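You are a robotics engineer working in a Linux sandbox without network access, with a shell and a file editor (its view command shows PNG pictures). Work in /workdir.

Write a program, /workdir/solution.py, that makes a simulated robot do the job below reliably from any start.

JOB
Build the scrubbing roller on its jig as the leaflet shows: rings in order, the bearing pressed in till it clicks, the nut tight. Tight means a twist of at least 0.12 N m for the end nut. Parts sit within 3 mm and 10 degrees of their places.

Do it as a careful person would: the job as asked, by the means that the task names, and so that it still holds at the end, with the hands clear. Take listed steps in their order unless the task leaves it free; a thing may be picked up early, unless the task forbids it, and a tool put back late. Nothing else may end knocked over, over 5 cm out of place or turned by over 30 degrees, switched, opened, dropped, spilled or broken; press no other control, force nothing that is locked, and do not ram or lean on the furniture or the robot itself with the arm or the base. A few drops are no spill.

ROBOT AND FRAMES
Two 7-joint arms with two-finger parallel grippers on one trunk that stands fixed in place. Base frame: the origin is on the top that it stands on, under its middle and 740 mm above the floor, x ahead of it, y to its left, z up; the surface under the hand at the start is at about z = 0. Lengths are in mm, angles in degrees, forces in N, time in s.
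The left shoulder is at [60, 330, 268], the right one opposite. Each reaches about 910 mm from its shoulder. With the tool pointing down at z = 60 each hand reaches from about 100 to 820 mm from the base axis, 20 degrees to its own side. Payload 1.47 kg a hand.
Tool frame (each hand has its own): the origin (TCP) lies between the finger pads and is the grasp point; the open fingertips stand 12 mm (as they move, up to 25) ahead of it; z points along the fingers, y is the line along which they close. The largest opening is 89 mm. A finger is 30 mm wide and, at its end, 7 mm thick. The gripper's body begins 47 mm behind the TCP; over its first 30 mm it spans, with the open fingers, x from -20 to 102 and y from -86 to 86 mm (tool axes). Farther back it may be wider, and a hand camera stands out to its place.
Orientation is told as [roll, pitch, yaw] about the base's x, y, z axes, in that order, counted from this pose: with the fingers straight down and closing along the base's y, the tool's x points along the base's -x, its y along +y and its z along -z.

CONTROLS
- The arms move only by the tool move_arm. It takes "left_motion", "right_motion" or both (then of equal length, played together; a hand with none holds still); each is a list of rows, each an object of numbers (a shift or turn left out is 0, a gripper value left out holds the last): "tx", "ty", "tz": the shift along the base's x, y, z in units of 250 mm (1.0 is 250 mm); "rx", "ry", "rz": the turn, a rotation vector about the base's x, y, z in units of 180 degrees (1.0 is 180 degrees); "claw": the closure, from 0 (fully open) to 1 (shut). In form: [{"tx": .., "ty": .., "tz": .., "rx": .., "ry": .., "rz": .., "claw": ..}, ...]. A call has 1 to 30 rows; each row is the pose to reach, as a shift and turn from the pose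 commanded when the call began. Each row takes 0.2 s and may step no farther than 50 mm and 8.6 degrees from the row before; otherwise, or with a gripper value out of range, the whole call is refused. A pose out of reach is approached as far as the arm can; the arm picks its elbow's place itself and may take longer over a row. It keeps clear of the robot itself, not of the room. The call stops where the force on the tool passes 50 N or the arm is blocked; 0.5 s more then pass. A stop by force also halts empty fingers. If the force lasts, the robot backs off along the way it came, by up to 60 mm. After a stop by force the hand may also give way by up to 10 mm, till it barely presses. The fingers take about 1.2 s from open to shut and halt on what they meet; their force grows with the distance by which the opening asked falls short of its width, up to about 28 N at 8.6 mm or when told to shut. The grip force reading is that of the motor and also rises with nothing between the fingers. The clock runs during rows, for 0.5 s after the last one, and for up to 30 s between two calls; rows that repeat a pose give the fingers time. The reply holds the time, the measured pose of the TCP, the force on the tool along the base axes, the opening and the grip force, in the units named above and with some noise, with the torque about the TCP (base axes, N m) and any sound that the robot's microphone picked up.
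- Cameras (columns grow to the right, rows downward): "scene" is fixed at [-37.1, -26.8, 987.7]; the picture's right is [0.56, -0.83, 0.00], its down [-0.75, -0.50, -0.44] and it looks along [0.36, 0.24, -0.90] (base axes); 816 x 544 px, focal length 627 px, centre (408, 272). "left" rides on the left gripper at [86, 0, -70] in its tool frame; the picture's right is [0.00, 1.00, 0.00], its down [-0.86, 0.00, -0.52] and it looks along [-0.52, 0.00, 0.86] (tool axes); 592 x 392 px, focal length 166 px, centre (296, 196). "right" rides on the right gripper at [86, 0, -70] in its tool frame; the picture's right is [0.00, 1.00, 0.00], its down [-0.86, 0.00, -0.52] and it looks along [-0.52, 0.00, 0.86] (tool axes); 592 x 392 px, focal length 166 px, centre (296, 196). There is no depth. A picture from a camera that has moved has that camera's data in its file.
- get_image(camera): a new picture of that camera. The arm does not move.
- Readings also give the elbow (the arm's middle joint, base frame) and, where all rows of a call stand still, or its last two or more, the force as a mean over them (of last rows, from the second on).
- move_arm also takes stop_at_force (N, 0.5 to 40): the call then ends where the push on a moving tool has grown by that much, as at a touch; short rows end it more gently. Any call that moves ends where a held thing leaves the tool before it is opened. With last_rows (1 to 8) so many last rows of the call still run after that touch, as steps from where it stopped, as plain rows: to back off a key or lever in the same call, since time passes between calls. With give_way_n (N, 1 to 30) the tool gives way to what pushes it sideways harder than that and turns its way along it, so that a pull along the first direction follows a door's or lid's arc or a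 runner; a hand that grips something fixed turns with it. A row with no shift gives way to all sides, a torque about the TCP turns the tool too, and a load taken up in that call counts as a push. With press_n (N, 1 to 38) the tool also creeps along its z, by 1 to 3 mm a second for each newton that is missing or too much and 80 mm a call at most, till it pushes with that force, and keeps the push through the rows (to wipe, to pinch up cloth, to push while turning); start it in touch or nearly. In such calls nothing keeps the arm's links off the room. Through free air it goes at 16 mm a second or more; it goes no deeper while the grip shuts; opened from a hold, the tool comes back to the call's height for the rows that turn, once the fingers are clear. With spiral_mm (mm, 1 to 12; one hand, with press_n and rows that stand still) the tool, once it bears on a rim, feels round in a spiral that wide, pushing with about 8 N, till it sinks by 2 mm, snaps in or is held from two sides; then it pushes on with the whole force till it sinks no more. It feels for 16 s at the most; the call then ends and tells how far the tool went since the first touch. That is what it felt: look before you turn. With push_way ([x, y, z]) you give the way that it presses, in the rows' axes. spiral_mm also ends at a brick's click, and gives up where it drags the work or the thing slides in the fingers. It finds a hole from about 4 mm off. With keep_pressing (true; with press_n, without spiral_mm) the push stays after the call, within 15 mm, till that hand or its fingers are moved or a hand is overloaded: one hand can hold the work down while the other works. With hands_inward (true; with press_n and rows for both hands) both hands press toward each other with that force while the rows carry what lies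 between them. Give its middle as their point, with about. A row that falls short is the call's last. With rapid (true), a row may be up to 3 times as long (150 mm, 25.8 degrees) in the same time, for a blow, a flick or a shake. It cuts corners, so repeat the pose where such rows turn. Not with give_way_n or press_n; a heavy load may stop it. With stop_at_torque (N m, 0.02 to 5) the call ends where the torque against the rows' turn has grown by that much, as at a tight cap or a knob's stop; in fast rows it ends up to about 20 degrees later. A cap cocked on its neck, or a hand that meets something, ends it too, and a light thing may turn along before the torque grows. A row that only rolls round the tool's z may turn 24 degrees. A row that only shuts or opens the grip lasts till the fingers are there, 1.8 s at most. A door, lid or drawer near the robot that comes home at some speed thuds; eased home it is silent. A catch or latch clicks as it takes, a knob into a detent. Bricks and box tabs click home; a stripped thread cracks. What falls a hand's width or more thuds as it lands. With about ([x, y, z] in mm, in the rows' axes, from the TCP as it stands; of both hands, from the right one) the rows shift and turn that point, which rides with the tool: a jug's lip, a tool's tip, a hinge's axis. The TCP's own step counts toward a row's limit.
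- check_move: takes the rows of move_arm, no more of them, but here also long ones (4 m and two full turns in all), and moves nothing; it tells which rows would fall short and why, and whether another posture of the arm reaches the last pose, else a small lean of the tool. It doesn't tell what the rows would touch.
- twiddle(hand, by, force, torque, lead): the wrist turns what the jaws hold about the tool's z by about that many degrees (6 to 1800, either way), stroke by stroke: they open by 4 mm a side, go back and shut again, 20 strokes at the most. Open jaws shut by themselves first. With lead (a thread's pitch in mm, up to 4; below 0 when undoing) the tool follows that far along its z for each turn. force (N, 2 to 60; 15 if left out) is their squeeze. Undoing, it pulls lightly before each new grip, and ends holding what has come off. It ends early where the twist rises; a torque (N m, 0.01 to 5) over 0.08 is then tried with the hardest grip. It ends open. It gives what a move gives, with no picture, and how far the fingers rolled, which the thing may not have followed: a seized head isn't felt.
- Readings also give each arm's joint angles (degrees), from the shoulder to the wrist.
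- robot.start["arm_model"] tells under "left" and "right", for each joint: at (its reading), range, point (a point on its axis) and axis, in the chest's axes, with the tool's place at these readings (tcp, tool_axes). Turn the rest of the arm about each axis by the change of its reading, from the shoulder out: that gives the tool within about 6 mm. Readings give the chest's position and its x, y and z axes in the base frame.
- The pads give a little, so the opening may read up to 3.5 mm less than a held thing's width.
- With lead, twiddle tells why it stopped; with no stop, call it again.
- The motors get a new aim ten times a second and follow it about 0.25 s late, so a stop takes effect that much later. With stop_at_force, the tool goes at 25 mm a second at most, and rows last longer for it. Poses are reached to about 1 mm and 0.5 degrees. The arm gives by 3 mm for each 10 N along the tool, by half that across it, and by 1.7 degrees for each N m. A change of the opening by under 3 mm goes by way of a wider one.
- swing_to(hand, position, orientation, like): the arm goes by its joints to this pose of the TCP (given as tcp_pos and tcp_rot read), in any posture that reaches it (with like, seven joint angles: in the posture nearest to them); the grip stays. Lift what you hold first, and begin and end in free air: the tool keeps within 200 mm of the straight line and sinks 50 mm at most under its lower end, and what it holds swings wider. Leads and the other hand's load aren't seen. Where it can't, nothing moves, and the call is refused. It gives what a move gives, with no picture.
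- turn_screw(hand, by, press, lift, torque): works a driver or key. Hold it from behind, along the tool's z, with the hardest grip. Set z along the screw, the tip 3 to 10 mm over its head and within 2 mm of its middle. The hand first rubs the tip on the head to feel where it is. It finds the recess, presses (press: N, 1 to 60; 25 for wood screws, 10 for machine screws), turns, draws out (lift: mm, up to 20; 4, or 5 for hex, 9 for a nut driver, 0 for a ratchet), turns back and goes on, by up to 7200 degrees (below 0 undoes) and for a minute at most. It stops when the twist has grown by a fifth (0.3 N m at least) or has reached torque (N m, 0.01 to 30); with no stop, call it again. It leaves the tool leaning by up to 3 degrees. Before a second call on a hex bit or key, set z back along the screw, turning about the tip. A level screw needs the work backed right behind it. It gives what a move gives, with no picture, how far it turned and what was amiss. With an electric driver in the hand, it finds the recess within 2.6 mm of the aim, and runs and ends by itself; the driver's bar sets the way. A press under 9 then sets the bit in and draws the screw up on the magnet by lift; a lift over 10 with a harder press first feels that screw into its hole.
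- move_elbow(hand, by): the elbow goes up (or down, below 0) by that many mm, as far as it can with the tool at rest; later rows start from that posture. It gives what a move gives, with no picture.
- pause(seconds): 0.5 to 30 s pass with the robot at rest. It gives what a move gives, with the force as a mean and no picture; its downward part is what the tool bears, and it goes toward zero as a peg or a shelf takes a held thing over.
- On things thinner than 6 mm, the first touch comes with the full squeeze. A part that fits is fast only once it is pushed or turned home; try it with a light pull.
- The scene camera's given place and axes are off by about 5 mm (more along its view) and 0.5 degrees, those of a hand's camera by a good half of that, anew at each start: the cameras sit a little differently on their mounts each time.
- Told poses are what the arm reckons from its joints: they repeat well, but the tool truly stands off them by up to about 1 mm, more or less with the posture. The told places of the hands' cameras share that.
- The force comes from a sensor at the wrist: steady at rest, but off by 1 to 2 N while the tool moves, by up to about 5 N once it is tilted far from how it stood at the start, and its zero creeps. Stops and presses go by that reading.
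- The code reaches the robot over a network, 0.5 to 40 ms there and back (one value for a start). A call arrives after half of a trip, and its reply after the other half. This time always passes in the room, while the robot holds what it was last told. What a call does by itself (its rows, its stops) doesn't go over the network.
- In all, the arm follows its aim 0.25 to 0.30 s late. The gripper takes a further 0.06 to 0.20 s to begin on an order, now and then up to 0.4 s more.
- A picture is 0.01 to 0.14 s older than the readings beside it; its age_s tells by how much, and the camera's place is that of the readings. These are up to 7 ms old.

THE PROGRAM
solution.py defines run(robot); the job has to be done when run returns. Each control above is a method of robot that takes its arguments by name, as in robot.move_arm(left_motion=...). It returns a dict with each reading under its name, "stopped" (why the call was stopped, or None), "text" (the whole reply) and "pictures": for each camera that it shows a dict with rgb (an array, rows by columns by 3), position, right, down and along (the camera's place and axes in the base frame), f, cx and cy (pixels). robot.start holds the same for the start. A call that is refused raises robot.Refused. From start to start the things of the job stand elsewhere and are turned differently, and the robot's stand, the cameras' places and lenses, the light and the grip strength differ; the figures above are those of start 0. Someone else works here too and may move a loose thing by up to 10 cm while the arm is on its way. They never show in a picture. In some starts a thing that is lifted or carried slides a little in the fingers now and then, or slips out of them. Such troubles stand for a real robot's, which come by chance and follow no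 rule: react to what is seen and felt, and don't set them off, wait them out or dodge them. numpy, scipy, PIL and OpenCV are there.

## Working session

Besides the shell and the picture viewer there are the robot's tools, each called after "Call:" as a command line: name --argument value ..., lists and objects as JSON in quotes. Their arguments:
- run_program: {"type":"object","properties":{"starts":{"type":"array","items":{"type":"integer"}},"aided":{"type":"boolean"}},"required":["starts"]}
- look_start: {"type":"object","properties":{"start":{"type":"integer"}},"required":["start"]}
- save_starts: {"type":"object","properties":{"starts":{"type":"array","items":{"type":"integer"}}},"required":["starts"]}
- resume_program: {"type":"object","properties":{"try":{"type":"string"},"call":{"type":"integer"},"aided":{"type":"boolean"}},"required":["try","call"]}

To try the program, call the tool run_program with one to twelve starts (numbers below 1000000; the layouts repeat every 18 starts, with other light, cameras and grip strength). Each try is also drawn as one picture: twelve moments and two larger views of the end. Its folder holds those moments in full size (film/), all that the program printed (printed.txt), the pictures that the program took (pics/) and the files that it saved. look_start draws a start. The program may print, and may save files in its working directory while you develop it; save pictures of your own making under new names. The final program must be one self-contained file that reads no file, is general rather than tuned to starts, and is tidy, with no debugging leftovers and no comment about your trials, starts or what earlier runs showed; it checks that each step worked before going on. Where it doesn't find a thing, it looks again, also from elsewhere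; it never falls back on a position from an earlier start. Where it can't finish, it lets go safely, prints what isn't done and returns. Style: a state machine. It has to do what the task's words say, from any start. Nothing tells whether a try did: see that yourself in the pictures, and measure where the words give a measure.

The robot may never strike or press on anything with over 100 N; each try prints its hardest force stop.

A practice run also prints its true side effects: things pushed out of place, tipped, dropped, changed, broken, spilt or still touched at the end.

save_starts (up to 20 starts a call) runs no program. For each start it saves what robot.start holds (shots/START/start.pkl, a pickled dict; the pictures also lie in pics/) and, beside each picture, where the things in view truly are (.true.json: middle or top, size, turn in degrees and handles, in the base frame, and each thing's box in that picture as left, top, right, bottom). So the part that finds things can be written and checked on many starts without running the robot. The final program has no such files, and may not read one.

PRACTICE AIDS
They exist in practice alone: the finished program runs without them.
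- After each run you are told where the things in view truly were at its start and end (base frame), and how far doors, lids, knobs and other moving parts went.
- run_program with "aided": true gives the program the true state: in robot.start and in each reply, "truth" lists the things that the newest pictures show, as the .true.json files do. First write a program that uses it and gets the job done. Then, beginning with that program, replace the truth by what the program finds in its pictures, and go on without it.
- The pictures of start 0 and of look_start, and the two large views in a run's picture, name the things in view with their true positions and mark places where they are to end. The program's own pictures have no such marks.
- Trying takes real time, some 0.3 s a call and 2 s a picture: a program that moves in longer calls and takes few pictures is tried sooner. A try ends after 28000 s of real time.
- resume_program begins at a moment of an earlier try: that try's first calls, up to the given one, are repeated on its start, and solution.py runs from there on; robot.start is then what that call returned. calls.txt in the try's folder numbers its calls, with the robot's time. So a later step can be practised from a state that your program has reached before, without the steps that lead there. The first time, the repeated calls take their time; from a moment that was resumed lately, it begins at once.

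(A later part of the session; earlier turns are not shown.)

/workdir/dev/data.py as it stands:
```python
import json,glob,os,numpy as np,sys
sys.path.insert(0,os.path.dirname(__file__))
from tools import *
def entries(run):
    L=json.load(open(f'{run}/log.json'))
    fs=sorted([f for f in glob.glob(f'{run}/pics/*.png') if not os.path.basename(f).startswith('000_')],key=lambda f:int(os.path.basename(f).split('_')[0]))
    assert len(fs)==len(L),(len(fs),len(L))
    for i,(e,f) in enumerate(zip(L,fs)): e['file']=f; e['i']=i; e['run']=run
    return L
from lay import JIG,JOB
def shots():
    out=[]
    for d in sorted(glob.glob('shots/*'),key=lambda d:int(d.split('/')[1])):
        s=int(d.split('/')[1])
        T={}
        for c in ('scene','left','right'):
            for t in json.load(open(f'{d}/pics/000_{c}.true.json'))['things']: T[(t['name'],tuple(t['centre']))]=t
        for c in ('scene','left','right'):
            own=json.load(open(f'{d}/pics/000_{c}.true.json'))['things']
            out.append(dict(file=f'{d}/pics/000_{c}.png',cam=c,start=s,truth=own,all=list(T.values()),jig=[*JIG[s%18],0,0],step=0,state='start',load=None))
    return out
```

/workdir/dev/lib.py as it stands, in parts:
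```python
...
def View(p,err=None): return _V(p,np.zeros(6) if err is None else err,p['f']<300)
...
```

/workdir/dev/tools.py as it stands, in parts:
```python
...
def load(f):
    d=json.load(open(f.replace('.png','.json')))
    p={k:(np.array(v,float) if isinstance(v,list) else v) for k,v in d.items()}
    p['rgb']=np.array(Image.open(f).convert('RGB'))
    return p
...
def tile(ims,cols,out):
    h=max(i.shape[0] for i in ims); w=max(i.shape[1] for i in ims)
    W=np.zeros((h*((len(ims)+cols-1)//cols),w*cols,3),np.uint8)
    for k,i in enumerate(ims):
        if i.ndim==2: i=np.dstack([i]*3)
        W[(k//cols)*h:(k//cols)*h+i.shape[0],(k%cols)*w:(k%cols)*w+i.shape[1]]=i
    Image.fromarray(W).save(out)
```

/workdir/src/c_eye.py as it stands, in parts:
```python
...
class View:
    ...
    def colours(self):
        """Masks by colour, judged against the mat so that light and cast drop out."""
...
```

```bash
cd /workdir && cat src/b_arm.py && sed -n 235,275p src/d_job.py
```

```text
# ---------------------------------------------------------------- moving

class Pose(NamedTuple):
    """A tool pose. Yaw is not wrapped; a lean above 0 lowers the camera's side."""
    x: float
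    y: float
    z: float
    yaw: float
    lean: float = 0.0

    @property
    def xy(self):
        return np.array([self.x, self.y])

    @property
    def xyz(self):
        return np.array([self.x, self.y, self.z])

    @property
    def axes(self):
        tilt = Rotation.from_euler("yz", [-self.lean, self.yaw], degrees=True)
        return tilt.as_matrix() @ TOOL_DOWN

    def at(self, **changes):
        return self._replace(**changes)

    def raised(self, by):
        return self._replace(z=self.z + by)


class Arm:
    """One arm with its gripper, moved by absolute poses."""

    def __init__(self, robot, side):
        self.robot, self.side = robot, side
        self.sign = 1 if side == "left" else -1
        shoulder = np.add(robot.start["arm_model"][side]["point"][0], robot.start["chest position"])
        self.shoulder = shoulder[:2]
        self.reply = robot.start
        self.load = None
        self.sounds = []
        self.camera_error = np.zeros(6)
        self.resync()

    def read(self, name):
        return self.reply[f"{self.side}_{name}"]

    @property
    def gap(self):
        return self.read("finger_gap")

    def measured(self):
        turn = Rotation.from_euler("xyz", self.read("tcp_rot"), degrees=True)
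        return np.array(self.read("tcp_pos"), float), turn.as_matrix() @ TOOL_DOWN

    def resync(self):
        """Takes the measured pose for the commanded one, from which rows count."""
        self.aim, self.aim_axes = self.measured()
        self.aim_readings = 1
        _, pitch, yaw = self.read("tcp_rot")
        rough = self.azimuth(self.aim) - 180 + self.sign * self.read("joint angles")[6]
        self.pose = Pose(*self.aim, rough + wrap(yaw - rough), -pitch)

    def azimuth(self, point):
        return math.degrees(math.atan2(point[1] - self.shoulder[1], point[0] - self.shoulder[0]))

    def distance(self, point):
        return math.dist(point[:2], self.shoulder)

    def polar(self, distance, azimuth, z):
        """The pose at this place round the shoulder, with the last joint at its middle."""
        return Pose(*(self.shoulder + distance * heading(azimuth)), z, azimuth - 180)

    def route(self, goals, step=45.0, turn=8.0):
        """Poses through the goals, on arcs round the shoulder."""
        path = []
        for a, b in zip((self.pose, *goals), goals):
            first, last = (np.array([self.distance(p), self.azimuth(p), *p[2:]]) for p in (a, b))
            change = last - first
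            arc = max(first[0], last[0]) * math.radians(change[1])
            count = math.ceil(max(math.hypot(change[0], arc, change[2]) / step,
                                  math.hypot(*change[3:]) / turn, 1))
            for k in range(1, count + 1):
                distance, azimuth, *rest = first + change * k / count
                path.append(Pose(*(self.shoulder + distance * heading(azimuth)), *rest))
        return path

    def rows(self, path, wound=False):
        """The path as rows. Wound rows count a turn on past 180 degrees, as check_move wants it."""
        rows, last = [], np.zeros(3)
        for pose in path:
            shift = (pose.xyz - self.aim) / 250
            turn = Rotation.from_matrix(pose.axes @ self.aim_axes.T).as_rotvec() / math.pi
            if wound and math.dist(turn, last) > 1:
                turn *= 1 - 2 / np.linalg.norm(turn)
            rows.append(dict(zip(("tx", "ty", "tz", "rx", "ry", "rz"), map(float, (*shift, *turn)))))
            last = turn
        return rows

    def can(self, *goals):
        routes = (self.route(goals, step, 0.25 * step) for step in (100, 160, 250, 400))
        path = next((path for path in routes if len(path) <= 30), goals)
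        reply = self.robot.check_move(**{f"{self.side}_motion": self.rows(path, wound=True)})
        return "fall short" not in reply["text"]

    def call(self, control, **arguments):
        self.reply = control(**arguments)
        self.sounds += [line for line in self.reply["text"].splitlines() if line.startswith("heard")]

    def play(self, path, **options):
        """Runs a path in one call; tells whether its end was reached."""
        self.call(self.robot.move_arm, **{f"{self.side}_motion": self.rows(path)}, **options)
        goal = path[-1]
        xyz, axes = self.measured()
        error = Rotation.from_matrix(axes @ goal.axes.T)
        reached = (not self.reply["stopped"] and "press_n" not in options
                   and math.dist(xyz, goal.xyz) < 3.0 and error.magnitude() < 0.03)
        if reached:
            # Each arrival scatters a little; the running mean finds the commanded pose.
            self.aim_readings = min(self.aim_readings + 1, 8)
            self.aim = goal.xyz + (xyz - goal.xyz) / self.aim_readings
            self.aim_axes = Rotation.from_rotvec(error.as_rotvec() / self.aim_readings).as_matrix() @ goal.axes
            self.pose = goal
        else:
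            self.resync()
        self.check_load()
        return reached

    def follow(self, goal, step, **options):
        path = self.route([goal], step)
        return all(self.play(path[k:k + 28], **options) for k in range(0, len(path), 28))

    def go(self, goal, step=45.0):
        """Moves through free air."""
        if not self.follow(goal, step) and (self.reply["stopped"] or not self.follow(goal, step)):
            raise Setback(f"the {self.side} arm did not get where it was sent")

    def feel(self, goal, step=5.0, force=4.0):
        """Moves slowly and stops at a touch; tells whether the goal was reached."""
        return self.follow(goal, step, stop_at_force=force)

    def press(self, force, by=0.0, turn=2.0, **options):
        """Presses down with this force while the hand turns by that much, at most 30 steps of turn."""
        self.play(self.route([self.pose.at(yaw=self.pose.yaw + by)], turn=turn), press_n=force, **options)

    def grip(self, gap):
        self.call(self.robot.move_arm, **{f"{self.side}_motion": [{"claw": max(1 - gap / FULL_GAP, 0.0)}]})

    def release(self, gap):
        self.load = None
        self.grip(gap)

    def check_load(self):
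        if self.load is None:
            return
        if "left the tool" in (self.reply["stopped"] or "") or self.gap < self.load.width - 5:
            kind, self.load = self.load, None
            raise Setback(f"the {kind.name} slipped out of the hand")

    def rise(self):
        if self.pose.z < TRAVEL_Z - 5:
            self.go(self.pose.at(z=TRAVEL_Z))

    def straighten(self):
        """Brings back an elbow that has strayed to the side, as it can after a joint was at its end."""
        if abs(self.read("joint angles")[2]) < 45:
            return
        self.rise()
        self.call(self.robot.move_elbow, hand=self.side, by=400)
        self.resync()
        self.go(self.polar(330, 0, 330))
        self.call(self.robot.swing_to, hand=self.side, position=self.read("tcp_pos"),
                  orientation=self.read("tcp_rot"), like=list(PLAIN_JOINTS))
        self.resync()

    def park(self):
        rest = self.polar(330, 70 * self.sign, 330)
        if math.dist(self.pose.xyz, rest.xyz) > 10:
            self.rise()
            self.go(rest)

    def look(self):
        picture = self.robot.get_image(camera=self.side)["pictures"][self.side]
        return View(picture, self.camera_error, on_hand=True)


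# ---------------------------------------------------------------- keeping clear

def finger_reach(gap):
    """How far the fingertips stand ahead of the TCP."""
    return 25.0 - 13.0 * ((gap - 14.0) / 75.0) ** 2


def open_gap(kind):
    return 44.0 if kind is CORE else kind.width + 22.0


@functools.lru_cache
def hand_points(gap):
    """Points that fill the hand, in the tool frame."""
    half = gap / 2
    boxes = (((-15, 15), (half, half + 8), (-12, finger_reach(gap))),  # finger
             ((-15, 15), (half, half + 22), (-30, -12)),               # knuckle
             ((-15, 15), (40, 60 + 0.3 * gap), (-77, -30)),            # linkage
             ((-24, 24), (0, 52), (-80, -47)),                         # palm
             ((-40, 40), (0, 52), (-150, -80)),                        # body
             ((-58, -40), (0, 18), (-125, -80)),                       # plug
             ((24, 105), (0, 14), (-100, -56)),                        # camera
             ((-50, 50), (0, 50), (-230, -150)))                       # wrist
    points = np.array([point for box in boxes for point in itertools.product(
        *(np.linspace(low, high, math.ceil((high - low) / 18) + 1) for low, high in box))])
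    return np.vstack([points, points * [1, -1, 1]])


def forearm_points(arm, pose):
    """Points along the forearm, from the wrist joint, which stands off the tool's axis toward the elbow."""
    back = -pose.axes[:, 2]
    neck = pose.xyz + WRIST_BACK * back
    elbow = np.append(0.65 * arm.shoulder + 0.35 * neck[:2], 520)
    aside = elbow - neck - ((elbow - neck) @ back) * back
    return np.linspace(neck + WRIST_OFFSET * aside / np.linalg.norm(aside), elbow, 10)


def clearance(points, posts, walls):
    """The least distance of the points from the walls and from upright posts (x, y, radius, top)."""
    posts = np.array(posts)
    sideways = np.linalg.norm(points[:, None, :2] - posts[:, :2], axis=2) - posts[:, 2]
    from_posts = np.maximum(sideways, points[:, 2:] - posts[:, 3]).min()
    return min(from_posts, walls.distance(points).min())


def grasp_pose(spot, yaw, lean):
    """The pose that takes a part. A leaning hand takes it near the pads' lower corner."""
    kind = spot.kind
    if kind is CORE or not lean:
        return Pose(spot.x, spot.y, spot.z + kind.hold, yaw, lean)
    reach = finger_reach(kind.width)
    axes = Pose(0, 0, 0, yaw, lean).axes
    corner = axes @ [math.copysign(15.0, lean), 0, reach]
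    contact = axes @ [math.copysign(7.0, lean), 0, reach - 4]
    return Pose(*(spot.xy - contact[:2]), spot.z + kind.hold - reach - corner[2], yaw, lean)


def overreach(arm, pose):
    """How far the wrist would be outside the ring round its shoulder, or too near the other shoulder."""
    wrist = pose.xyz - WRIST_BACK * pose.axes[:, 2]
    distance = arm.distance(wrist)
    return max(216 - distance, distance - 660, 215 - arm.distance(wrist * [1, -1, 1]), 0)


            return self.search
        return self.choose

    def search(self):
        """Looks round for the part that is next; failing one that lies flat, for one on its rim."""
        standing = []
        for view in self.views():
            if any(spot.kind is self.kind and not self.doubts(spot) for spot in self.note(view)):
                return self.choose
            if view.on_hand:
                standing += find_on_rim(view, Spot(self.kind, *view.position[:2]), reach=200)
        standing = [spot for spot in standing if 80 < math.dist(spot.xy, self.jig.xy) < KIT_RADIUS
                    and clearance(np.array([spot[1:4]]), self.posts(), self.walls) > 0]
        self.spots += standing
        self.bad_spots += standing
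        if not self.candidates():
            raise Setback(f"no {self.kind.name} is to be seen")
        return self.choose

    def choose(self):
        for arm in sorted(self.arms, key=lambda arm: arm.distance(self.jig.xy)):
            if self.serves_jig(arm) and arm.side not in self.pegs:
                self.use(arm)
                return self.calibrate
        self.target = self.candidates()[0]
        return self.approach

    # ---- states: taking a part

    def approach(self):
        planned = self.target
        self.grasp = self.plan_grasp(planned)
        arm = self.arm
        arm.grip(open_gap(self.kind))
        arm.go(self.grasp.at(z=TRAVEL_Z))
        self.forget(planned)
        view = arm.look()
        near = [spot for spot in self.note(view) if math.dist(spot.xy, planned.xy) < 40]
        seen = [spot for spot in near if spot.kind is self.kind]
        self.target = min(seen, key=lambda spot: math.dist(spot.xy, planned.xy), default=planned)
        if math.dist(self.target.xy, planned.xy) > 9:
```

```bash
cd /workdir && cat src/c_eye.py; cat src/z_dev.py; cat build.sh
```

```text
# ---------------------------------------------------------------- seeing

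class View:
    """A picture and the pose of its camera, mended by the camera's known error."""

    def __init__(self, picture, error, on_hand):
        self.rgb = np.asarray(picture["rgb"], np.float32)
        self.on_hand = on_hand
        self.focal = picture["f"]
        self.centre = np.array([picture["cx"], picture["cy"]]) - 0.5
        self.told_position = np.array(picture["position"], float)
        self.told_axes = np.array([picture["right"], picture["down"], picture["along"]], float).T
        self.mend(error)

    def mend(self, error):
        """The error is a shift and a turn (rotation vector) in the camera's own axes."""
        self.position = self.told_position + self.told_axes @ error[:3]
        self.axes = self.told_axes @ Rotation.from_rotvec(error[3:], degrees=True).as_matrix()

    def pixels(self, points):
        local = (points - self.position) @ self.axes
        return self.centre + self.focal * local[..., :2] / np.maximum(local[..., 2:], 1.0)

    def on_level(self, pixels, z):
        """Where the rays of the pixels meet a level plane."""
        rays = np.column_stack([(pixels - self.centre) / self.focal, np.ones(len(pixels))]) @ self.axes.T
        return self.position[:2] + rays[:, :2] * (z - self.position[2]) / rays[:, 2:]

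    def azimuth(self, xy):
        return math.degrees(math.atan2(xy[1] - self.position[1], xy[0] - self.position[0]))

    def sample(self, image, points):
        """An image's values at a two-dimensional array of points; 0 outside the picture."""
        return cv2.remap(image, self.pixels(points).astype(np.float32), None, cv2.INTER_LINEAR)

    def covers(self, points):
        return self.sample(np.ones(self.rgb.shape[:2], np.float32), points)

    def smooth(self):
        return cv2.GaussianBlur(self.rgb, (0, 0), 0.7)

    def mat_tint(self, tint):
        """The tint of the mat: of what is greenish on the table under warm or cool light, the least red."""
        grid = level_grid((80, 520), (-700, 700), 8, 0)
        table = self.sample(tint, grid)[self.covers(grid) > 0.99]
        table = table[0.6 * table[:, 0] + table[:, 1] < -0.08]
        if not len(table):
            return np.zeros(3)
        near = table[:, 0] <= np.percentile(table[:, 0], 30)
        for _ in range(2):
            distances = np.linalg.norm(table[:, :2] - np.median(table[near, :2], axis=0), axis=1)
            near = distances < distances.min() + 0.06
        return np.median(table[near], axis=0)

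    def colours(self):
        """Masks by colour, judged against the mat so that light and cast drop out."""
        logs = np.log(self.smooth + 3)
        tint = np.dstack([logs[..., 0] - logs[..., 1], logs[..., 2] - logs[..., 1], logs[..., 1]])
        red, blue, light = np.moveaxis(tint - self.mat_tint(tint), 2, 0)
        mat = (np.hypot(red, blue) < 0.08) & (light > -0.75) & (light < 0.4)
        grey = ~mat & (np.abs(red - 0.12) < 0.25) & (np.abs(blue - 0.15) < 0.25)
        masks = {"mat": mat, "grey": grey,
                 "white": grey & (light > 0.25),
                 "dark": (grey & (light < 0.05)) | (light < -1.2),
                 "blue": (red < -0.1) & (blue > 0.3),
                 "yellow": (red < 0.6) & (blue < -0.35),
                 "red": (red > 0.55) & (blue > -0.45)}
        return {name: mask.astype(np.float32) for name, mask in masks.items()}


def level_grid(xs, ys, step, z):
    x, y = np.meshgrid(np.arange(*xs, step), np.arange(*ys, step), indexing="ij")
    return np.dstack([x, y, np.full(x.shape, z)]).astype(float)


def ring_mean(image, inner, outer, step):
    """At each cell, the image's mean over a ring round it."""
    span = np.arange(-math.ceil(outer / step), math.ceil(outer / step) + 1) * step
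    radius = np.hypot(span[:, None], span)
    kernel = ((radius >= inner) & (radius <= outer)).astype(np.float32)
    return cv2.filter2D(image, -1, kernel / kernel.sum(), borderType=cv2.BORDER_CONSTANT)


# ---- edges: each is an array of rows (x, y, z, normal x, normal y) about a thing's foot

def circle(radius, z, count=48):
    normals = heading(np.arange(count) * 360 / count)
    return np.column_stack([radius * normals, np.full(count, z), normals])


def polygon(sides, inradius, z, angle, spread):
    """Points along the sides of a regular polygon whose first side faces this angle."""
    return np.array([[*(inradius * heading(a) + t * heading(a + 90)), z, *heading(a)]
                     for a in angle + np.arange(sides) * 360 / sides for t in spread])


def shaft_lines(view, spot, radius, low, high):
    """The two sides of a length of the upright core, as the camera sees them."""
    across = heading(view.azimuth(spot.xy) + 90)
    return np.array([[*(side * radius * across), z, *across]
                     for side in (-1, 1) for z in np.linspace(low, high, 14)])


def shaft_corners(view, spot, angle):
    """The corners of the hexagonal shaft that the camera can see."""
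    across = heading(view.azimuth(spot.xy) + 90)
    return np.array([[*(8.0 * heading(corner)), z, *across] for corner in angle + np.arange(0, 360, 60)
                     if abs(wrap(corner - view.azimuth(spot.xy))) > 60 for z in np.linspace(90, 160, 15)])


def hex_bore(kind, angle):
    along = np.linspace(-3.2, 3.2, 6)
    return np.vstack([polygon(6, 7.2, kind.height - 1, angle + 30, along),
                      polygon(6, 8.4, kind.height, angle + 30, 1.2 * along)])


def outline(view, spot):
    """The edges of a part that do not depend on how it is turned."""
    edges = [circle(radius, z) for radius, z in CIRCLES[spot.kind]]
    if spot.kind is CORE:
        edges.append(shaft_lines(view, spot, 7.6, 45, 160))
    if spot.kind in RINGS:
        edges.append(circle(7.5, spot.kind.height - 1))
    return np.vstack(edges)


def edge_match(view, edges, places):
    """For each place, how clearly the picture shows these edges there (0 to 1)."""
    reach = 0.7 * math.dist(view.position, places[0] + edges[:, :3].mean(axis=0)) / view.focal
    points = places[:, None] + edges[:, :3]
    contrasts = []
    for way in (edges[:, 3:], edges[:, :2:-1] * [-1, 1]):
        step = reach * np.column_stack([way, np.zeros(len(way))])
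        ahead, behind = view.sample(view.smooth, points + step), view.sample(view.smooth, points - step)
        contrasts.append(np.linalg.norm(ahead - behind, axis=2) / np.sqrt((ahead + behind).sum(axis=2) + 30))
    across = np.maximum(contrasts[0] - contrasts[1], 0)
    return (across / (across + 1.0)).mean(axis=1)


def best_place(view, edges, place, reach):
    """The place within reach, on the same level, at which the edges match best; and the match."""
    for step, span in ((1.0, reach), (0.2, 1.0)):
        places = place + level_grid((-span, span + step / 2), (-span, span + step / 2), step, 0).reshape(-1, 3)
        matches = edge_match(view, edges, places)
        place = places[matches.argmax()]
    return place, matches.max()


def best_angle(view, edges_at, place, angles):
    matches = [edge_match(view, edges_at(angle), place[None])[0] for angle in angles]
    return float(angles[np.argmax(matches)])


# ---- the jig

def plate_edges(angle, count=17):
    return polygon(4, PLATE_HALF, PLATE_TOP, angle, np.linspace(-41, 41, count))


def find_jig(view):
    """The grey square plate with mat all round it. The angle is that of a flat of its peg."""
    step = 3.0
    grid = level_grid((120, 560), (-620, 620), step, PLATE_TOP)
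    plate, mat = (view.sample(view.colours[name], grid) for name in ("grey", "mat"))
    score = ring_mean(plate, 14, 42, step) ** 2 * ring_mean(mat, 64, 80, step)
    found = []
    for _ in range(3):
        place = grid[np.unravel_index(score.argmax(), score.shape)] * [1, 1, 0]
        score[np.linalg.norm(grid[..., :2] - place[:2], axis=2) < 60] = 0
        near = place + level_grid((-8, 9), (-8, 9), 2, 0).reshape(-1, 3)
        angle = max(range(-45, 45, 3), key=lambda a: edge_match(view, plate_edges(a), near).max())
        found.append((*best_place(view, plate_edges(angle), place, 10), angle))
    place, match, angle = max(found, key=lambda item: item[1])
    if match < 0.35:
        return None
    return Spot(None, *place, max(angle, angle + 90, key=lambda a: lug_share([view], Spot(None, *place, a))))


def lugs(jig):
    """The middles of the four lugs that hold the jig down; the peg's corners point to their sides."""
    along, across = heading(jig.angle), heading(jig.angle + 90)
    return [jig.xy + x * along + y * across for x in (-27.5, 27.5) for y in (-54.5, 54.5)]


def lug_share(views, jig):
    """How much of the lugs shows where this turn of the jig would have them."""
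    points = np.array([[[*(lug + side * heading(jig.angle)), 4.0] for lug in lugs(jig) for side in (-6, -5, 5, 6)]])
    return np.mean([view.sample(view.colours["grey"], points) for view in views])


def plate_edge_pixels(view, jig, reach):
    """Where the picture has the plate's upper edges, and which side each point belongs to."""
    edges = plate_edges(jig.angle, 28)
    outward = np.column_stack([edges[:, 3:], np.zeros(len(edges))])
    offsets = np.arange(-reach - 1, reach + 1.01, 0.1)
    points = (edges[:, :3] + [jig.x, jig.y, 0])[:, None] + offsets[:, None] * outward[:, None]
    profile = view.sample(view.smooth, points).mean(axis=2)
    fall = -ndimage.gaussian_filter1d(profile, 5, axis=1, order=1)[:, 10:-10]
    best = fall.argmax(axis=1)
    good = (best > 0) & (best < fall.shape[1] - 1) & (fall.max(axis=1) > 0.4)
    return view.pixels(points[np.arange(len(edges)), best + 10])[good], np.repeat(np.arange(4), 28)[good]


def fit_camera(views, jig):
    """A hand camera's error and the jig's place, from views of the plate from several sides."""
    def misfit(values, scale):
        error, xy, angle, glare = values[:6], values[6:8], values[8], values[9]
        parts = [0.8 * error / CAMERA_PLAY, [3 * glare]]
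        for view, (pixels, sides) in zip(views, seen):
            view.mend(error)
            size = math.dist(view.position, (*xy, PLATE_TOP)) / view.focal
            out = ((view.on_level(pixels, PLATE_TOP) - xy) * heading(angle + 90 * sides)).sum(axis=1)
            off = (out - PLATE_HALF) / size - glare
            parts.append(scale * np.arcsinh(off / scale))  # stray edge points count little
        return np.concatenate(parts)

    seen = []
    for view in views:
        place, _ = best_place(view, plate_edges(jig.angle), np.array([jig.x, jig.y, 0.0]), 14)
        seen.append(plate_edge_pixels(view, jig._replace(x=place[0], y=place[1]), 3.0))
    values = np.array([0, 0, 0, 0, 0, 0, jig.x, jig.y, jig.angle, 0], float)
    for scale in (1.0, 0.3, 0.2):
        values = optimize.least_squares(misfit, values, args=(scale,)).x
        spread = np.median(np.abs(misfit(values, scale)))
        jig = Spot(None, values[6], values[7], 0.0, values[8])
        seen = [plate_edge_pixels(view, jig, 2.0) for view in views]
    if spread > 0.3 or sum(len(sides) for _, sides in seen) < 150:
        raise Setback("the views of the jig do not agree")
    return values[:6], max(jig, jig._replace(angle=jig.angle + 90), key=lambda spot: lug_share(views, spot))


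class Walls:
    """What stands behind the jig (leaflet, cartons), as one block from where the mat ends."""
    STEP, HEIGHT = 4.0, 150.0

    def __init__(self, views, jig):
        grid = level_grid((jig.x + 70, 900), (-1000, 1000), self.STEP, 0)
        self.corner = grid[0, 0, :2]
        mat = np.any([cv2.medianBlur(view.sample(view.colours["mat"], grid), 5) > 0.5 for view in views], axis=0)
        unseen = np.all([view.covers(grid) < 1 for view in views], axis=0)
        taken = (~mat & ~(unseen & (grid[..., 0] < jig.x + 200))).astype(np.uint8)
        large = cv2.morphologyEx(taken, cv2.MORPH_OPEN, cv2.getStructuringElement(cv2.MORPH_ELLIPSE, (21, 21)))
        taken &= cv2.dilate(large, np.ones((7, 7)))  # gives the corners back
        self.map = self.STEP * (ndimage.distance_transform_edt(1 - taken) - ndimage.distance_transform_edt(taken))

    def distance(self, points):
        cells = (points[:, :2] - self.corner) / self.STEP
        level = ndimage.map_coordinates(self.map, cells.T, order=1, mode="nearest")
        return np.maximum(level + self.STEP * np.maximum(-cells[:, 0], 0), points[:, 2] - self.HEIGHT)


# ---- the parts

def behind_stack(view, grid, jig, top):
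    """The cells of a level grid that the parts on the jig hide from the camera."""
    hidden = np.zeros(grid.shape[:2], bool)
    for z in np.linspace(PLATE_TOP, SHAFT_TIP + 8, 14) if top > PLATE_TOP else ():
        scale = (view.position[2] - grid[0, 0, 2]) / (view.position[2] - z)
        middle = view.position[:2] + scale * (jig.xy - view.position[:2])
        hidden |= np.linalg.norm(grid[..., :2] - middle, axis=2) < scale * (34 if z < top + 15 else 14)
    return hidden


def part_scores(view, jig, top):
    """A level grid, and for each kind how well colour and size at each cell fit it, with mat all round."""
    step = 2.5
    span = (-40, 640), (jig.y - KIT_RADIUS, jig.y + KIT_RADIUS)
    grid = level_grid(*span, step, 11)
    masks = {name: view.sample(mask, grid) for name, mask in view.colours.items()}
    hidden = behind_stack(view, grid, jig, top)
    for name, mask in masks.items():
        mask[hidden] = name == "mat"
    from_jig = np.linalg.norm(grid[..., :2] - jig.xy, axis=2)
    masks["clear"] = np.maximum(masks["mat"], from_jig < 68)

    def share(name, inner, outer, low=0.0, high=1.0):
        return np.clip((ring_mean(masks[name], inner, outer, step) - low) / (high - low), 0, 1)

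    shaft = np.mean([view.sample(view.colours["grey"], level_grid(*span, step, z))
                     for z in range(60, 170, 25)], axis=0)
    shaft = cv2.dilate(shaft, np.ones((3, 3)))
    free = share("clear", 36, 46, 0.1, 0.7)
    scores = {
        BLUE: share("blue", 9, 26) * free,
        YELLOW: share("yellow", 9, 26) * free,
        WHITE: share("white", 17, 26) * share("dark", 0, 11, 0, 0.7) * free,
        NUT: share("red", 6, 12, 0, 0.8) * share("clear", 20, 30, 0.1, 0.6),
        BEARING: share("grey", 5, 12) * share("mat", 17, 26, 0.3, 0.85),
        DISC: share("dark", 7, 20) * share("clear", 26, 33, 0.2, 0.85) * (1 - 0.25 * shaft),
        CORE: share("dark", 10, 26) * share("clear", 33, 43, 0.3, 0.75) * (0.3 + 0.7 * shaft) * (top <= PLATE_TOP),
    }
    if view.on_hand:  # the dark fingers stand in the picture's lower half
        for kind in (DISC, CORE):
            scores[kind] *= view.pixels(grid)[..., 1] < view.centre[1]
    along, across = (np.abs((grid[..., :2] - jig.xy) @ heading(jig.angle + turn)) for turn in (0, 90))
    scores[BEARING] *= (along > PLATE_HALF + 8) | (across > PLATE_HALF + 23)  # or it is a corner or a lug
    scores[WHITE] *= np.maximum(along, across) > PLATE_HALF + 5
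    in_range = ((np.linalg.norm(grid[..., :2] - view.position[:2], axis=2) < 1.25 * view.position[2])
                & (ring_mean(view.covers(grid), 0, 34, step) > 0.97)
                & (from_jig > 40) & (from_jig < KIT_RADIUS) & (np.linalg.norm(grid[..., :2], axis=2) > 70))
    return grid, {kind: score * in_range for kind, score in scores.items()}


def find_parts(view, jig, top):
    """The loose parts that a picture shows: patches of the right colour and size that have the right edges."""
    grid, scores = part_scores(view, jig, top)
    found = []
    for kind, score in scores.items():
        least_score, least_match = LEAST_LIKENESS[kind]
        while score.max() > least_score:
            spot = Spot(kind, *grid[np.unravel_index(score.argmax(), score.shape)][:2])
            _, match = best_place(view, outline(view, spot), np.array(spot[1:4]), 7)
            if match > least_match:
                found.append((score.max() + match, spot))
            score[np.linalg.norm(grid[..., :2] - spot.xy, axis=2) < kind.radius + 12] = 0
    spots = []
    for _, spot in sorted(found, key=lambda item: -item[0]):
        if all(math.dist(spot.xy, other.xy) > max(spot.kind.radius, other.kind.radius) + 8 for other in spots):
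            spots.append(spot)
    return spots


def shows_bare_mat(view, spot):
    points = np.array(spot[1:4]) + circle(0.6 * spot.kind.radius, min(spot.kind.height, GEAR_HEIGHT))[:, :3]
    return view.sample(view.colours["mat"], points[None]).mean() > 0.9


def measure_part(view, spot, reach):
    """The exact place and angle of a part near a spot, from a close picture; None if it is not there."""
    place, match = best_place(view, outline(view, spot), np.array(spot[1:4], float), reach)
    if match < (0.21 if spot.kind is CORE else 0.32):
        return None
    spot = Spot(spot.kind, *place)
    angles = np.arange(0, 60, 1.0)
    if spot.kind in RINGS:
        return spot._replace(angle=best_angle(view, lambda a: hex_bore(spot.kind, a), place, angles))
    if spot.kind is CORE:
        place, _ = best_place(view, shaft_lines(view, spot, 7.6, 90, 160), place, 0)
        return spot._replace(angle=best_angle(view, lambda a: shaft_corners(view, spot, a), place, angles))
    return spot


def find_on_rim(view, spot, reach):
    """The parts near a spot that stand on their rims, seen from above; the angle is that of the axis."""
    kind = spot.kind
    grid = level_grid((spot.x - reach, spot.x + reach), (spot.y - reach, spot.y + reach), 1.0, kind.radius)
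    labels, _ = ndimage.label(view.sample(view.colours[kind.colour], grid) > 0.5)
    found = []
    for label in np.flatnonzero(np.bincount(labels.ravel()) > kind.radius * kind.height):
        cells = grid[labels == label][:, :2]
        spreads, ways = np.linalg.eigh(np.cov(cells.T))
        thickness, length = np.sqrt(12 * spreads)
        if 1.4 * kind.radius < length < 2.5 * kind.radius and thickness < 0.75 * length:
            found.append(Spot(kind, *cells.mean(axis=0), angle=math.degrees(math.atan2(ways[1, 0], ways[0, 0]))))
    return found


# ---- what is on the jig

def tip_edges(view, spot):
    """The edges of the core's upper end: the thread and the journal under it."""
    return np.vstack([circle(3.6, CORE.height), shaft_lines(view, spot, 4.0, 180, 187),
                      shaft_lines(view, spot, 5.0, 168, 178)])


def find_tip(view, peg):
    """Where the tip of the core on the jig is, on its level; the peg's place if it does not show."""
    place, match = best_place(view, tip_edges(view, peg), np.array([*peg.xy, PLATE_TOP]), 2)
    return place[:2] if match > 0.3 else peg.xy


def brush_match(view, kind, places):
    """For each place, how well the ragged far outline of a brush ring there shows in its colour."""
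    far = heading(view.azimuth(places[0]) + np.r_[-75:-14:4, 15:76:4])

    def cover(radii):
        points = np.array([[*(radius * way), kind.height] for radius in radii for way in far])
        return view.sample(view.colours[kind.colour], places[:, None] + points).mean(axis=1)

    return cover(np.arange(19.0, 26.0)) - cover(np.arange(27.0, 34.0))


def jig_matches(view, kind, peg, seat):
    """Heights on the jig's axis, and how well such a part shows with its foot at each."""
    edges = outline(view, Spot(kind, *peg.xy))
    lowest = seat - (24 if kind in RINGS else 3)  # far enough down to tell a ring from the one before
    heights = np.arange(lowest, SHAFT_TIP + 4, 0.5)
    across = np.append(heading(view.azimuth(peg.xy) + 90), 0)
    axis = np.array([[*peg.xy, z] for z in heights])
    matches = np.max([edge_match(view, edges, axis + shift * across) for shift in np.arange(-2, 2.1, 0.5)], axis=0)
    if kind in (BLUE, YELLOW):
        matches = 0.7 * matches + 0.5 * brush_match(view, kind, axis)
    return heights, matches


def height_on_jig(view, kind, peg, seat, least_match):
    """The height of the foot of such a part on the jig's axis, at its seat or above; None if there is none."""
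    heights, matches = jig_matches(view, kind, peg, seat)
    foot = heights[matches.argmax()]
    return foot if matches.max() > least_match and foot > seat - 9 else None


# ---- development logging
import json as _json, time as _time
class _Spy:
    def __init__(s,robot): s.r=robot; s.start=robot.start; s.Refused=robot.Refused; s.log=[]; s.state=''; s.last=robot.start; s.job=None; s.t0=_time.time()
    def __getattr__(s,n):
        f=getattr(s.r,n)
        def g(**k):
            if _time.time()-s.t0>LIMIT: raise RuntimeError('wall clock guard')
            j=s.job; key=[a for a in k if a.endswith('_motion')]
            hit=n=='move_arm' and j.arm.load and 'claw' not in k[key[0]][0] and s.faults.get(j.step)
            if hit and s.state.startswith(hit[0]):
                if hit[1]>0: s.faults[j.step]=(hit[0],hit[1]-1,hit[2]); hit=None
            else: hit=None
            if hit:
                del s.faults[j.step]; rows=k[key[0]]; k[key[0]]=rows[:max(1,int(len(rows)*hit[2]))]
                f(**k); f(**{key[0]:[{'claw':1-(j.arm.load.width+9)/88.8}]}); r=dict(f(**{key[0]:[{'claw':1.0}]})); r['stopped']='left the tool'
                print('    FAULT injected',hit,flush=True)
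            else: r=f(**k)
            if n=='get_image':
                c=k['camera']
                j=s.job; a=j.arm
                e=dict(cam=c,state=s.state,step=j.step,truth=r.get('truth'),tcp=s.last.get(c+'_tcp_pos'),rot=s.last.get(c+'_tcp_rot'),gap=s.last.get(c+'_finger_gap'),load=a.load.name if a.load else None,t=s.last['time_s'],jig=None if j.jig is None else list(map(float,j.jig[1:])),target=None if j.target is None else list(map(float,j.target[1:])))
                s.log.append(e)
                x=''
                if a.load and r.get('truth'):
                    p,A=a.measured()
                    x=[(np.round(A.T@(np.array(t['centre'])-p),1).tolist(),t['tilt'],round(wrap(t['yaw']-e['rot'][2],60))) for t in r['truth'] if t['name']==a.load.name and math.dist(t['centre'],p)<90]
                print(f"    pic#{len(s.log)-1} {c}",x)
            elif n=='check_move':
                if 'fall short' in r['text']: print('    check:',r['text'][:260])
            else:
                s.last=r; side=k.get('hand') or ('left' if 'left_motion' in k else 'right' if 'right_motion' in k else s.job.arm.side)
                ex=[l[:110] for l in r['text'].split('\n') if not l.startswith(('left','right','chest','time_s','stops so','hardest'))]
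                o={a:b for a,b in k.items() if 'motion' not in a and a!='hand'}
                print(f"    {r['time_s']:.0f} {side[0]}",r[side+'_tcp_pos'],r[side+'_tcp_rot'],'F',r[side+'_ft_force'],'gap',r[side+'_finger_gap'],'J3',round(r[side+'_joint angles'][2]),n if n in('swing_to','move_elbow') else '',o or '',ex or '')
            return r
        return g
def _stand(job):
    arm=job.arm; kind=job.kind; sp=job.target; yaw=arm.azimuth(sp.xy)
    yaw=arm.pose.yaw
    g=Pose(*sp.xy,kind.height/2+9,yaw,-50); g=g.at(x=g.x-8*g.axes[0,2],y=g.y-8*g.axes[1,2],z=max(g.z+8,27))
    arm.rise(); arm.go(g.at(z=150)); arm.feel(g); arm.grip(0); arm.go(g.at(z=150)); arm.go(g.at(z=150,lean=32)); arm.feel(g.at(z=15,lean=32),step=3)
    arm.grip(open_gap(kind)); arm.feel(arm.pose.raised(80)); arm.go(arm.pose.at(z=TRAVEL_Z,lean=0)); job.forget(sp)
    raise Setback('STOOD it up')
def run(robot):
    import sys; out=sys.stdout; sys.stdout=open('dev.txt','w',buffering=1)
    try: _run(robot)
    finally:
        sys.stdout=out
        L=[l[:90] for l in open('dev.txt') if l.startswith(('Setb','Giv','The roller is'))]; print(''.join(L[-12:]))
def _run(robot):
    spy=_Spy(robot); job=spy.job=Job(spy); t0=_time.time()
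    import random,os; R=random.Random(str(robot.start['left_tcp_pos'])+str(robot.start['right_tcp_pos'])); print(os.getcwd())
    spy.faults={i:R.choice([('carry',0,R.random()),('carry',1,R.random()),('carry',1,1.0),('fit',0,1.0),('fit',1,R.random()*0.5)]) for i in range(12) if R.random()<FAULT_P[i]}
    if 11 in spy.faults and spy.faults[11][0]=='fit': spy.faults[11]=('start',0,1.0)
    print(spy.faults)
    for name in [n for n in vars(Job) if n in STATES]:
        def w(name=name,f=getattr(job,name)):
            if name=='find' and job.step and job.states==0+1 and EXTRA:
                spy.state='inspect'; job.step-=1; job.arm.look(); job.step+=1
            if name=='take' and job.step in STAND and not job.grasp.lean and 330<job.arm.distance(job.target.xy)<520 and job.room(job.grasp,80,job.target)>15:
                STAND.remove(job.step); print('STAND'); _stand(job)
            spy.state=name; print(f"[{job.step}] {name}", job.kind.name if name=='find' else '', np.round(job.target[1:],1).tolist() if name in('approach','take') and job.target else np.round([*job.held[1:],*job.axis],1).tolist() if name.startswith(('fit','start')) else '', f'(real {_time.time()-t0:.0f}s)' if name in('check','finish') else ''); return f()
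        setattr(job,name,w)
    try: job.run()
    finally: _json.dump(spy.log,open('log.json','w'))
LIMIT=9000; EXTRA=False; FAULT_P=[0]*12; STAND=[]
STATES='study tip_over choose grope survey calibrate find search approach close_in take set_aside carry line_up fit_core fit_ring fit_disc fit_bearing press_bearing start_nut tighten check recover finish regrip inspect let_go'.split()
#!/bin/sh
cd /workdir
python - "$1" <<'P'
import sys
fs=['a_head','b_arm','c_eye','d_job']+(['z_dev'] if sys.argv[1]=='dev' else [])
open('solution.py','w').write('\n\n\n'.join(open(f'src/{f}.py').read().strip('\n') for f in fs)+'\n')
P
python -m py_compile solution.py && wc -l solution.py
```

```bash
cd /workdir && cat dev/lib.py && ls runs | tail -20 && ls runs/030_start1012 && ls runs/030_start1012/pics | grep png | tail -30 && cat runs/030_start1012/printed.txt | tail -30
```

```text
import sys,os
sys.path.insert(0,'/workdir/dev')
from data import *
src=''.join(open('/workdir/src/'+f).read() for f in ('a_head.py','b_arm.py','c_eye.py'))
exec(compile(src,'src','exec'),globals())
KINDS={k.name:k for k in (CORE,WHITE,BLUE,YELLOW,DISC,BEARING,NUT)}
np.set_printoptions(precision=2,suppress=True,linewidth=170)
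_V=View
def View(p,err=None): return _V(p,np.zeros(6) if err is None else err,p['f']<300)
def calib(L,side):
    E=[e for e in L if e['state']=='calibrate' and e['cam']==side]
    if not E: return None,None
    j=E[-1]['jig']; return fit_camera([View(load(e['file'])) for e in E],Spot(None,j[0],j[1],0,j[3]))
025_start46
025_start47
025_start48
025_start49
025_start51
025_start52
025_start53
025_start54
030_start1008
030_start1009
030_start1010
030_start1011
030_start1012
030_start1013
030_start1014
030_start1015
030_start1016
030_start1017
030_start1018
030_start1019
calls.txt
film
film.png
pics
printed.txt
solution.py
428_right.png
430_right.png
432_right.png
434_scene.png
436_right.png
438_right.png
440_right.png
442_right.png
444_right.png
446_right.png
449_left.png
451_left.png
453_left.png
455_left.png
457_left.png
459_left.png
461_left.png
463_scene.png
465_left.png
467_left.png
469_left.png
471_left.png
473_left.png
475_left.png
478_right.png
480_right.png
482_right.png
484_right.png
486_right.png
488_right.png
The roller core is in place.
The climbing ring is in place.
The blue brush ring is in place.
The yellow brush ring is in place.
The blue brush ring is in place.
The blue brush ring is in place.
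The yellow brush ring is in place.
The blue brush ring is in place.
The climbing ring is in place.
The end disc is in place.
The roller bearing is in place.
Setback: the end nut slipped out of the hand.
Setback: the nut did not come tight.
Setback: the nut did not come tight.
Setback: the nut did not come tight.
Setback: the nut did not come tight.
Setback: no end nut is to be seen.
Setback: no end nut is to be seen.
Setback: no end nut is to be seen.
Giving up. Not done: end nut
```

```bash
cd /workdir && cat shots/300/pics/000_scene.true.json | python -c "
import json,sys
d=json.load(sys.stdin)
d=d if isinstance(d,list) else d.get('things',d)
for t in d: print({k:v for k,v in t.items() if k!='box'})
" | cut -c1-250; sed -n 335,385p runs/030_start1012/calls.txt | cut -c1-150
```

```text
{'name': 'roller core', 'centre': [496.0, -31.0, 94.0], 'size': [54.0, 54.0, 188.0], 'yaw': -119.0, 'tilt': 0, 'foot_top_z': [0.0, 188.0]}
{'name': 'climbing ring', 'centre': [365.0, 327.0, 8.0], 'size': [58.0, 57.0, 16.0], 'yaw': 121.0, 'tilt': 0, 'foot_top_z': [0.0, 16.0]}
{'name': 'blue brush ring', 'centre': [265.0, 420.0, 9.0], 'size': [57.0, 56.0, 18.0], 'yaw': 106.0, 'tilt': 0, 'foot_top_z': [0.0, 18.0]}
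{'name': 'yellow brush ring', 'centre': [184.0, 218.0, 9.0], 'size': [57.0, 56.0, 18.0], 'yaw': -63.0, 'tilt': 0, 'foot_top_z': [0.0, 18.0]}
{'name': 'blue brush ring', 'centre': [317.0, -134.0, 9.0], 'size': [57.0, 56.0, 18.0], 'yaw': 168.0, 'tilt': 0, 'foot_top_z': [0.0, 18.0]}
{'name': 'yellow brush ring', 'centre': [225.0, 101.0, 9.0], 'size': [57.0, 56.0, 18.0], 'yaw': 114.0, 'tilt': 0, 'foot_top_z': [0.0, 18.0]}
{'name': 'blue brush ring', 'centre': [470.0, 376.0, 9.0], 'size': [57.0, 56.0, 18.0], 'yaw': -35.0, 'tilt': 0, 'foot_top_z': [0.0, 18.0]}
{'name': 'climbing ring', 'centre': [469.0, -173.0, 8.0], 'size': [58.0, 57.0, 16.0], 'yaw': 142.0, 'tilt': 0, 'foot_top_z': [0.0, 16.0]}
{'name': 'end disc', 'centre': [509.0, 200.0, 8.0], 'size': [45.0, 43.0, 16.0], 'yaw': 106.0, 'tilt': 0, 'foot_top_z': [0.0, 16.0]}
{'name': 'roller bearing', 'centre': [497.0, 298.0, 4.0], 'size': [26.0, 26.0, 8.0], 'yaw': -30.0, 'tilt': 0, 'foot_top_z': [0.0, 8.0]}
{'name': 'end nut', 'centre': [426.0, 242.0, 8.0], 'size': [28.0, 26.0, 15.0], 'yaw': -26.0, 'tilt': 0, 'foot_top_z': [0.0, 15.0]}
{'name': 'roller leaflet', 'centre': [664.0, 200.0, 133.0], 'size': [420.0, 193.0, 265.0], 'yaw': -90.0, 'tilt': 0, 'foot_top_z': [0.0, 265.0]}
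{'name': 'carton of skimmer baskets', 'centre': [655.0, -200.0, 70.0], 'size': [270.0, 180.0, 140.0], 'yaw': -94.0, 'tilt': 0, 'foot_top_z': [0.0, 140.0]}
{'name': 'carton of backwash hose', 'centre': [655.0, 650.0, 40.0], 'size': [340.0, 180.0, 80.0], 'yaw': -92.0, 'tilt': 0, 'foot_top_z': [0.0, 80.0]}
335 1381.5 s move_arm
336 1383.7 s move_arm
337 1383.7 s get_image
338 1386.1 s move_arm
339 1439.7 s twiddle
340 1501.3 s twiddle
341 1562.8 s twiddle
342 1624.4 s twiddle
343 1625.3 s move_arm
344 1626.1 s move_arm
345 1628.3 s move_arm
346 1628.3 s get_image
347 1633.5 s move_arm
348 1633.5 s get_image
349 1637.9 s move_arm
350 1637.9 s get_image
351 1640.1 s move_arm
352 1640.1 s get_image
353 1641.9 s move_arm
354 1641.9 s get_image
355 1645.7 s move_arm
356 1645.7 s get_image
357 1647.4 s move_arm
358 1647.4 s get_image
359 1650.0 s move_arm
360 1650.0 s get_image
361 1651.2 s move_arm
362 1656.1 s move_arm
363 1656.2 s get_image
364 1659.1 s move_arm
365 1659.1 s get_image
366 1660.9 s move_arm
367 1660.9 s get_image
368 1664.8 s move_arm
369 1664.8 s get_image
370 1667.2 s move_arm
371 1667.2 s get_image
372 1670.3 s move_arm
373 1670.3 s get_image
374 1671.9 s move_arm
375 1671.9 s get_image
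376 1673.1 s move_arm
377 1673.1 s get_image
378 1677.5 s move_arm
379 1677.6 s get_image
380 1679.7 s move_arm
381 1679.7 s get_image
382 1682.2 s move_arm
383 1682.2 s get_image
384 1686.8 s move_arm
385 1686.8 s get_image
```

```bash
cd /workdir && cat dev/data.py && ls runs/030_start1012/pics | grep png | sed -n 95,135p | tr '\n' ' '; cat runs/030_start1012/pics/344_left.json
```

```text
import json,glob,os,numpy as np,sys
sys.path.insert(0,os.path.dirname(__file__))
from tools import *
def entries(run):
    L=json.load(open(f'{run}/log.json'))
    fs=sorted([f for f in glob.glob(f'{run}/pics/*.png') if not os.path.basename(f).startswith('000_')],key=lambda f:int(os.path.basename(f).split('_')[0]))
    assert len(fs)==len(L),(len(fs),len(L))
    for i,(e,f) in enumerate(zip(L,fs)): e['file']=f; e['i']=i; e['run']=run
    return L
from lay import JIG,JOB
def shots():
    out=[]
    for d in sorted(glob.glob('shots/*'),key=lambda d:int(d.split('/')[1])):
        s=int(d.split('/')[1])
        T={}
        for c in ('scene','left','right'):
            for t in json.load(open(f'{d}/pics/000_{c}.true.json'))['things']: T[(t['name'],tuple(t['centre']))]=t
        for c in ('scene','left','right'):
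            own=json.load(open(f'{d}/pics/000_{c}.true.json'))['things']
            out.append(dict(file=f'{d}/pics/000_{c}.png',cam=c,start=s,truth=own,all=list(T.values()),jig=[*JIG[s%18],0,0],step=0,state='start',load=None))
    return out
424_right.png 426_right.png 428_right.png 430_right.png 432_right.png 434_scene.png 436_right.png 438_right.png 440_right.png 442_right.png 444_right.png 446_right.png 449_left.png 451_left.png 453_left.png 455_left.png 457_left.png 459_left.png 461_left.png 463_scene.png 465_left.png 467_left.png 469_left.png 471_left.png 473_left.png 475_left.png 478_right.png 480_right.png 482_right.png 484_right.png 486_right.png 488_right.png {"position": [490.3, 128.2, 135.4], "right": [-0.7706, -0.6373, 0.002], "down": [-0.544, 0.6594, 0.5189], "along": [-0.332, 0.3988, -0.8549], "f": 166.2, "cx": 296.0, "cy": 196.0, "age_s": 0.034}
```

```bash
cd /workdir && cat dev/tools.py; ls runs/030_start1012/pics | grep png | sed -n 68,96p | tr '\n' ' '; ls runs/030_start1011/pics | grep png | tail -6 | tr '\n' ' '
```

```text
import json, numpy as np, cv2
from PIL import Image
def load(f):
    d=json.load(open(f.replace('.png','.json')))
    p={k:(np.array(v,float) if isinstance(v,list) else v) for k,v in d.items()}
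    p['rgb']=np.array(Image.open(f).convert('RGB'))
    return p
def proj(p,X):
    d=np.asarray(X,float)-p['position']
    z=d@p['along']
    return np.stack([p['cx']+p['f']*(d@p['right'])/z, p['cy']+p['f']*(d@p['down'])/z],-1)
def ray(p,u,v):
    d=p['along']+p['right']*(u-p['cx'])/p['f']+p['down']*(v-p['cy'])/p['f']
    return d/np.linalg.norm(d)
def back(p,u,v,z):
    d=ray(p,u,v); return p['position']+d*(z-p['position'][2])/d[2]
def plane(p,c,e1,e2,half,res,grid=0):
    """image columns along e1, rows along e2"""
    hx,hy=(half,half) if np.isscalar(half) else half
    gx=np.arange(-hx,hx+1e-6,res); gy=np.arange(-hy,hy+1e-6,res)
    X=np.array(c,float)+gx[None,:,None]*np.array(e1,float)+gy[:,None,None]*np.array(e2,float)
    uv=(proj(p,X)-0.5).astype(np.float32)
    im=cv2.remap(p['rgb'],uv[...,0],uv[...,1],cv2.INTER_CUBIC)
    if grid:
        for a in np.arange(-(hx//grid)*grid,hx+1e-6,grid):
            for b in np.arange(-(hy//grid)*grid,hy+1e-6,grid):
                cv2.circle(im,(int(round((a+hx)/res)),int(round((b+hy)/res))),2 if (a==0 or b==0) else 1,(255,0,255),-1)
    return im
def top(p,c,half,res,grid=0): return plane(p,c,[1,0,0],[0,-1,0],half,res,grid)
def gam(im,g=0.6): return (255*(im/255.)**g).astype(np.uint8)
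def tile(ims,cols,out):
    h=max(i.shape[0] for i in ims); w=max(i.shape[1] for i in ims)
    W=np.zeros((h*((len(ims)+cols-1)//cols),w*cols,3),np.uint8)
    for k,i in enumerate(ims):
        if i.ndim==2: i=np.dstack([i]*3)
        W[(k//cols)*h:(k//cols)*h+i.shape[0],(k%cols)*w:(k%cols)*w+i.shape[1]]=i
    Image.fromarray(W).save(out)
289_left.png 294_left.png 299_left.png 301_left.png 303_left.png 308_left.png 317_left.png 322_left.png 325_left.png 334_left.png 341_left.png 344_left.png 347_left.png 352_left.png 367_left.png 380_left.png 392_left.png 403_left.png 405_scene.png 407_left.png 409_left.png 411_left.png 413_left.png 415_left.png 417_left.png 420_right.png 422_right.png 424_right.png 426_right.png 362_left.png 368_left.png 371_left.png 373_left.png 377_left.png 385_left.png 
```

```bash
cd /workdir && cat > /tmp/n1.py <<'E'
import sys; sys.path.insert(0,'dev')
from lib import *
def crop(f):
    p=load(f); v=View(p)
    red=v.colours['red'].copy(); 
    lab,n=ndimage.label(red>0.5)
    if not n: return np.zeros((300,300,3),np.uint8)
    sz=np.bincount(lab.ravel()); sz[0]=0
    r,c=ndimage.center_of_mass(lab==sz.argmax())
    im=cv2.getRectSubPix(p['rgb'],(75,75),(c,r)); im=cv2.resize(im,(300,300),interpolation=cv2.INTER_CUBIC)
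    cv2.putText(im,f.split('/')[1][-4:]+' '+os.path.basename(f)[:3],(3,14),0,0.5,(255,255,255),1)
    return im
fs=[f'runs/030_start1012/pics/{n}_left.png' for n in (317,322,325,341,344,347,352,367)]
fs+=[f'runs/030_start1011/pics/{n}_left.png' for n in (368,371,373,377)]
tile([crop(f) for f in fs],4,'/tmp/n1.png')
E
python /tmp/n1.py
```

```text
(no output)
```

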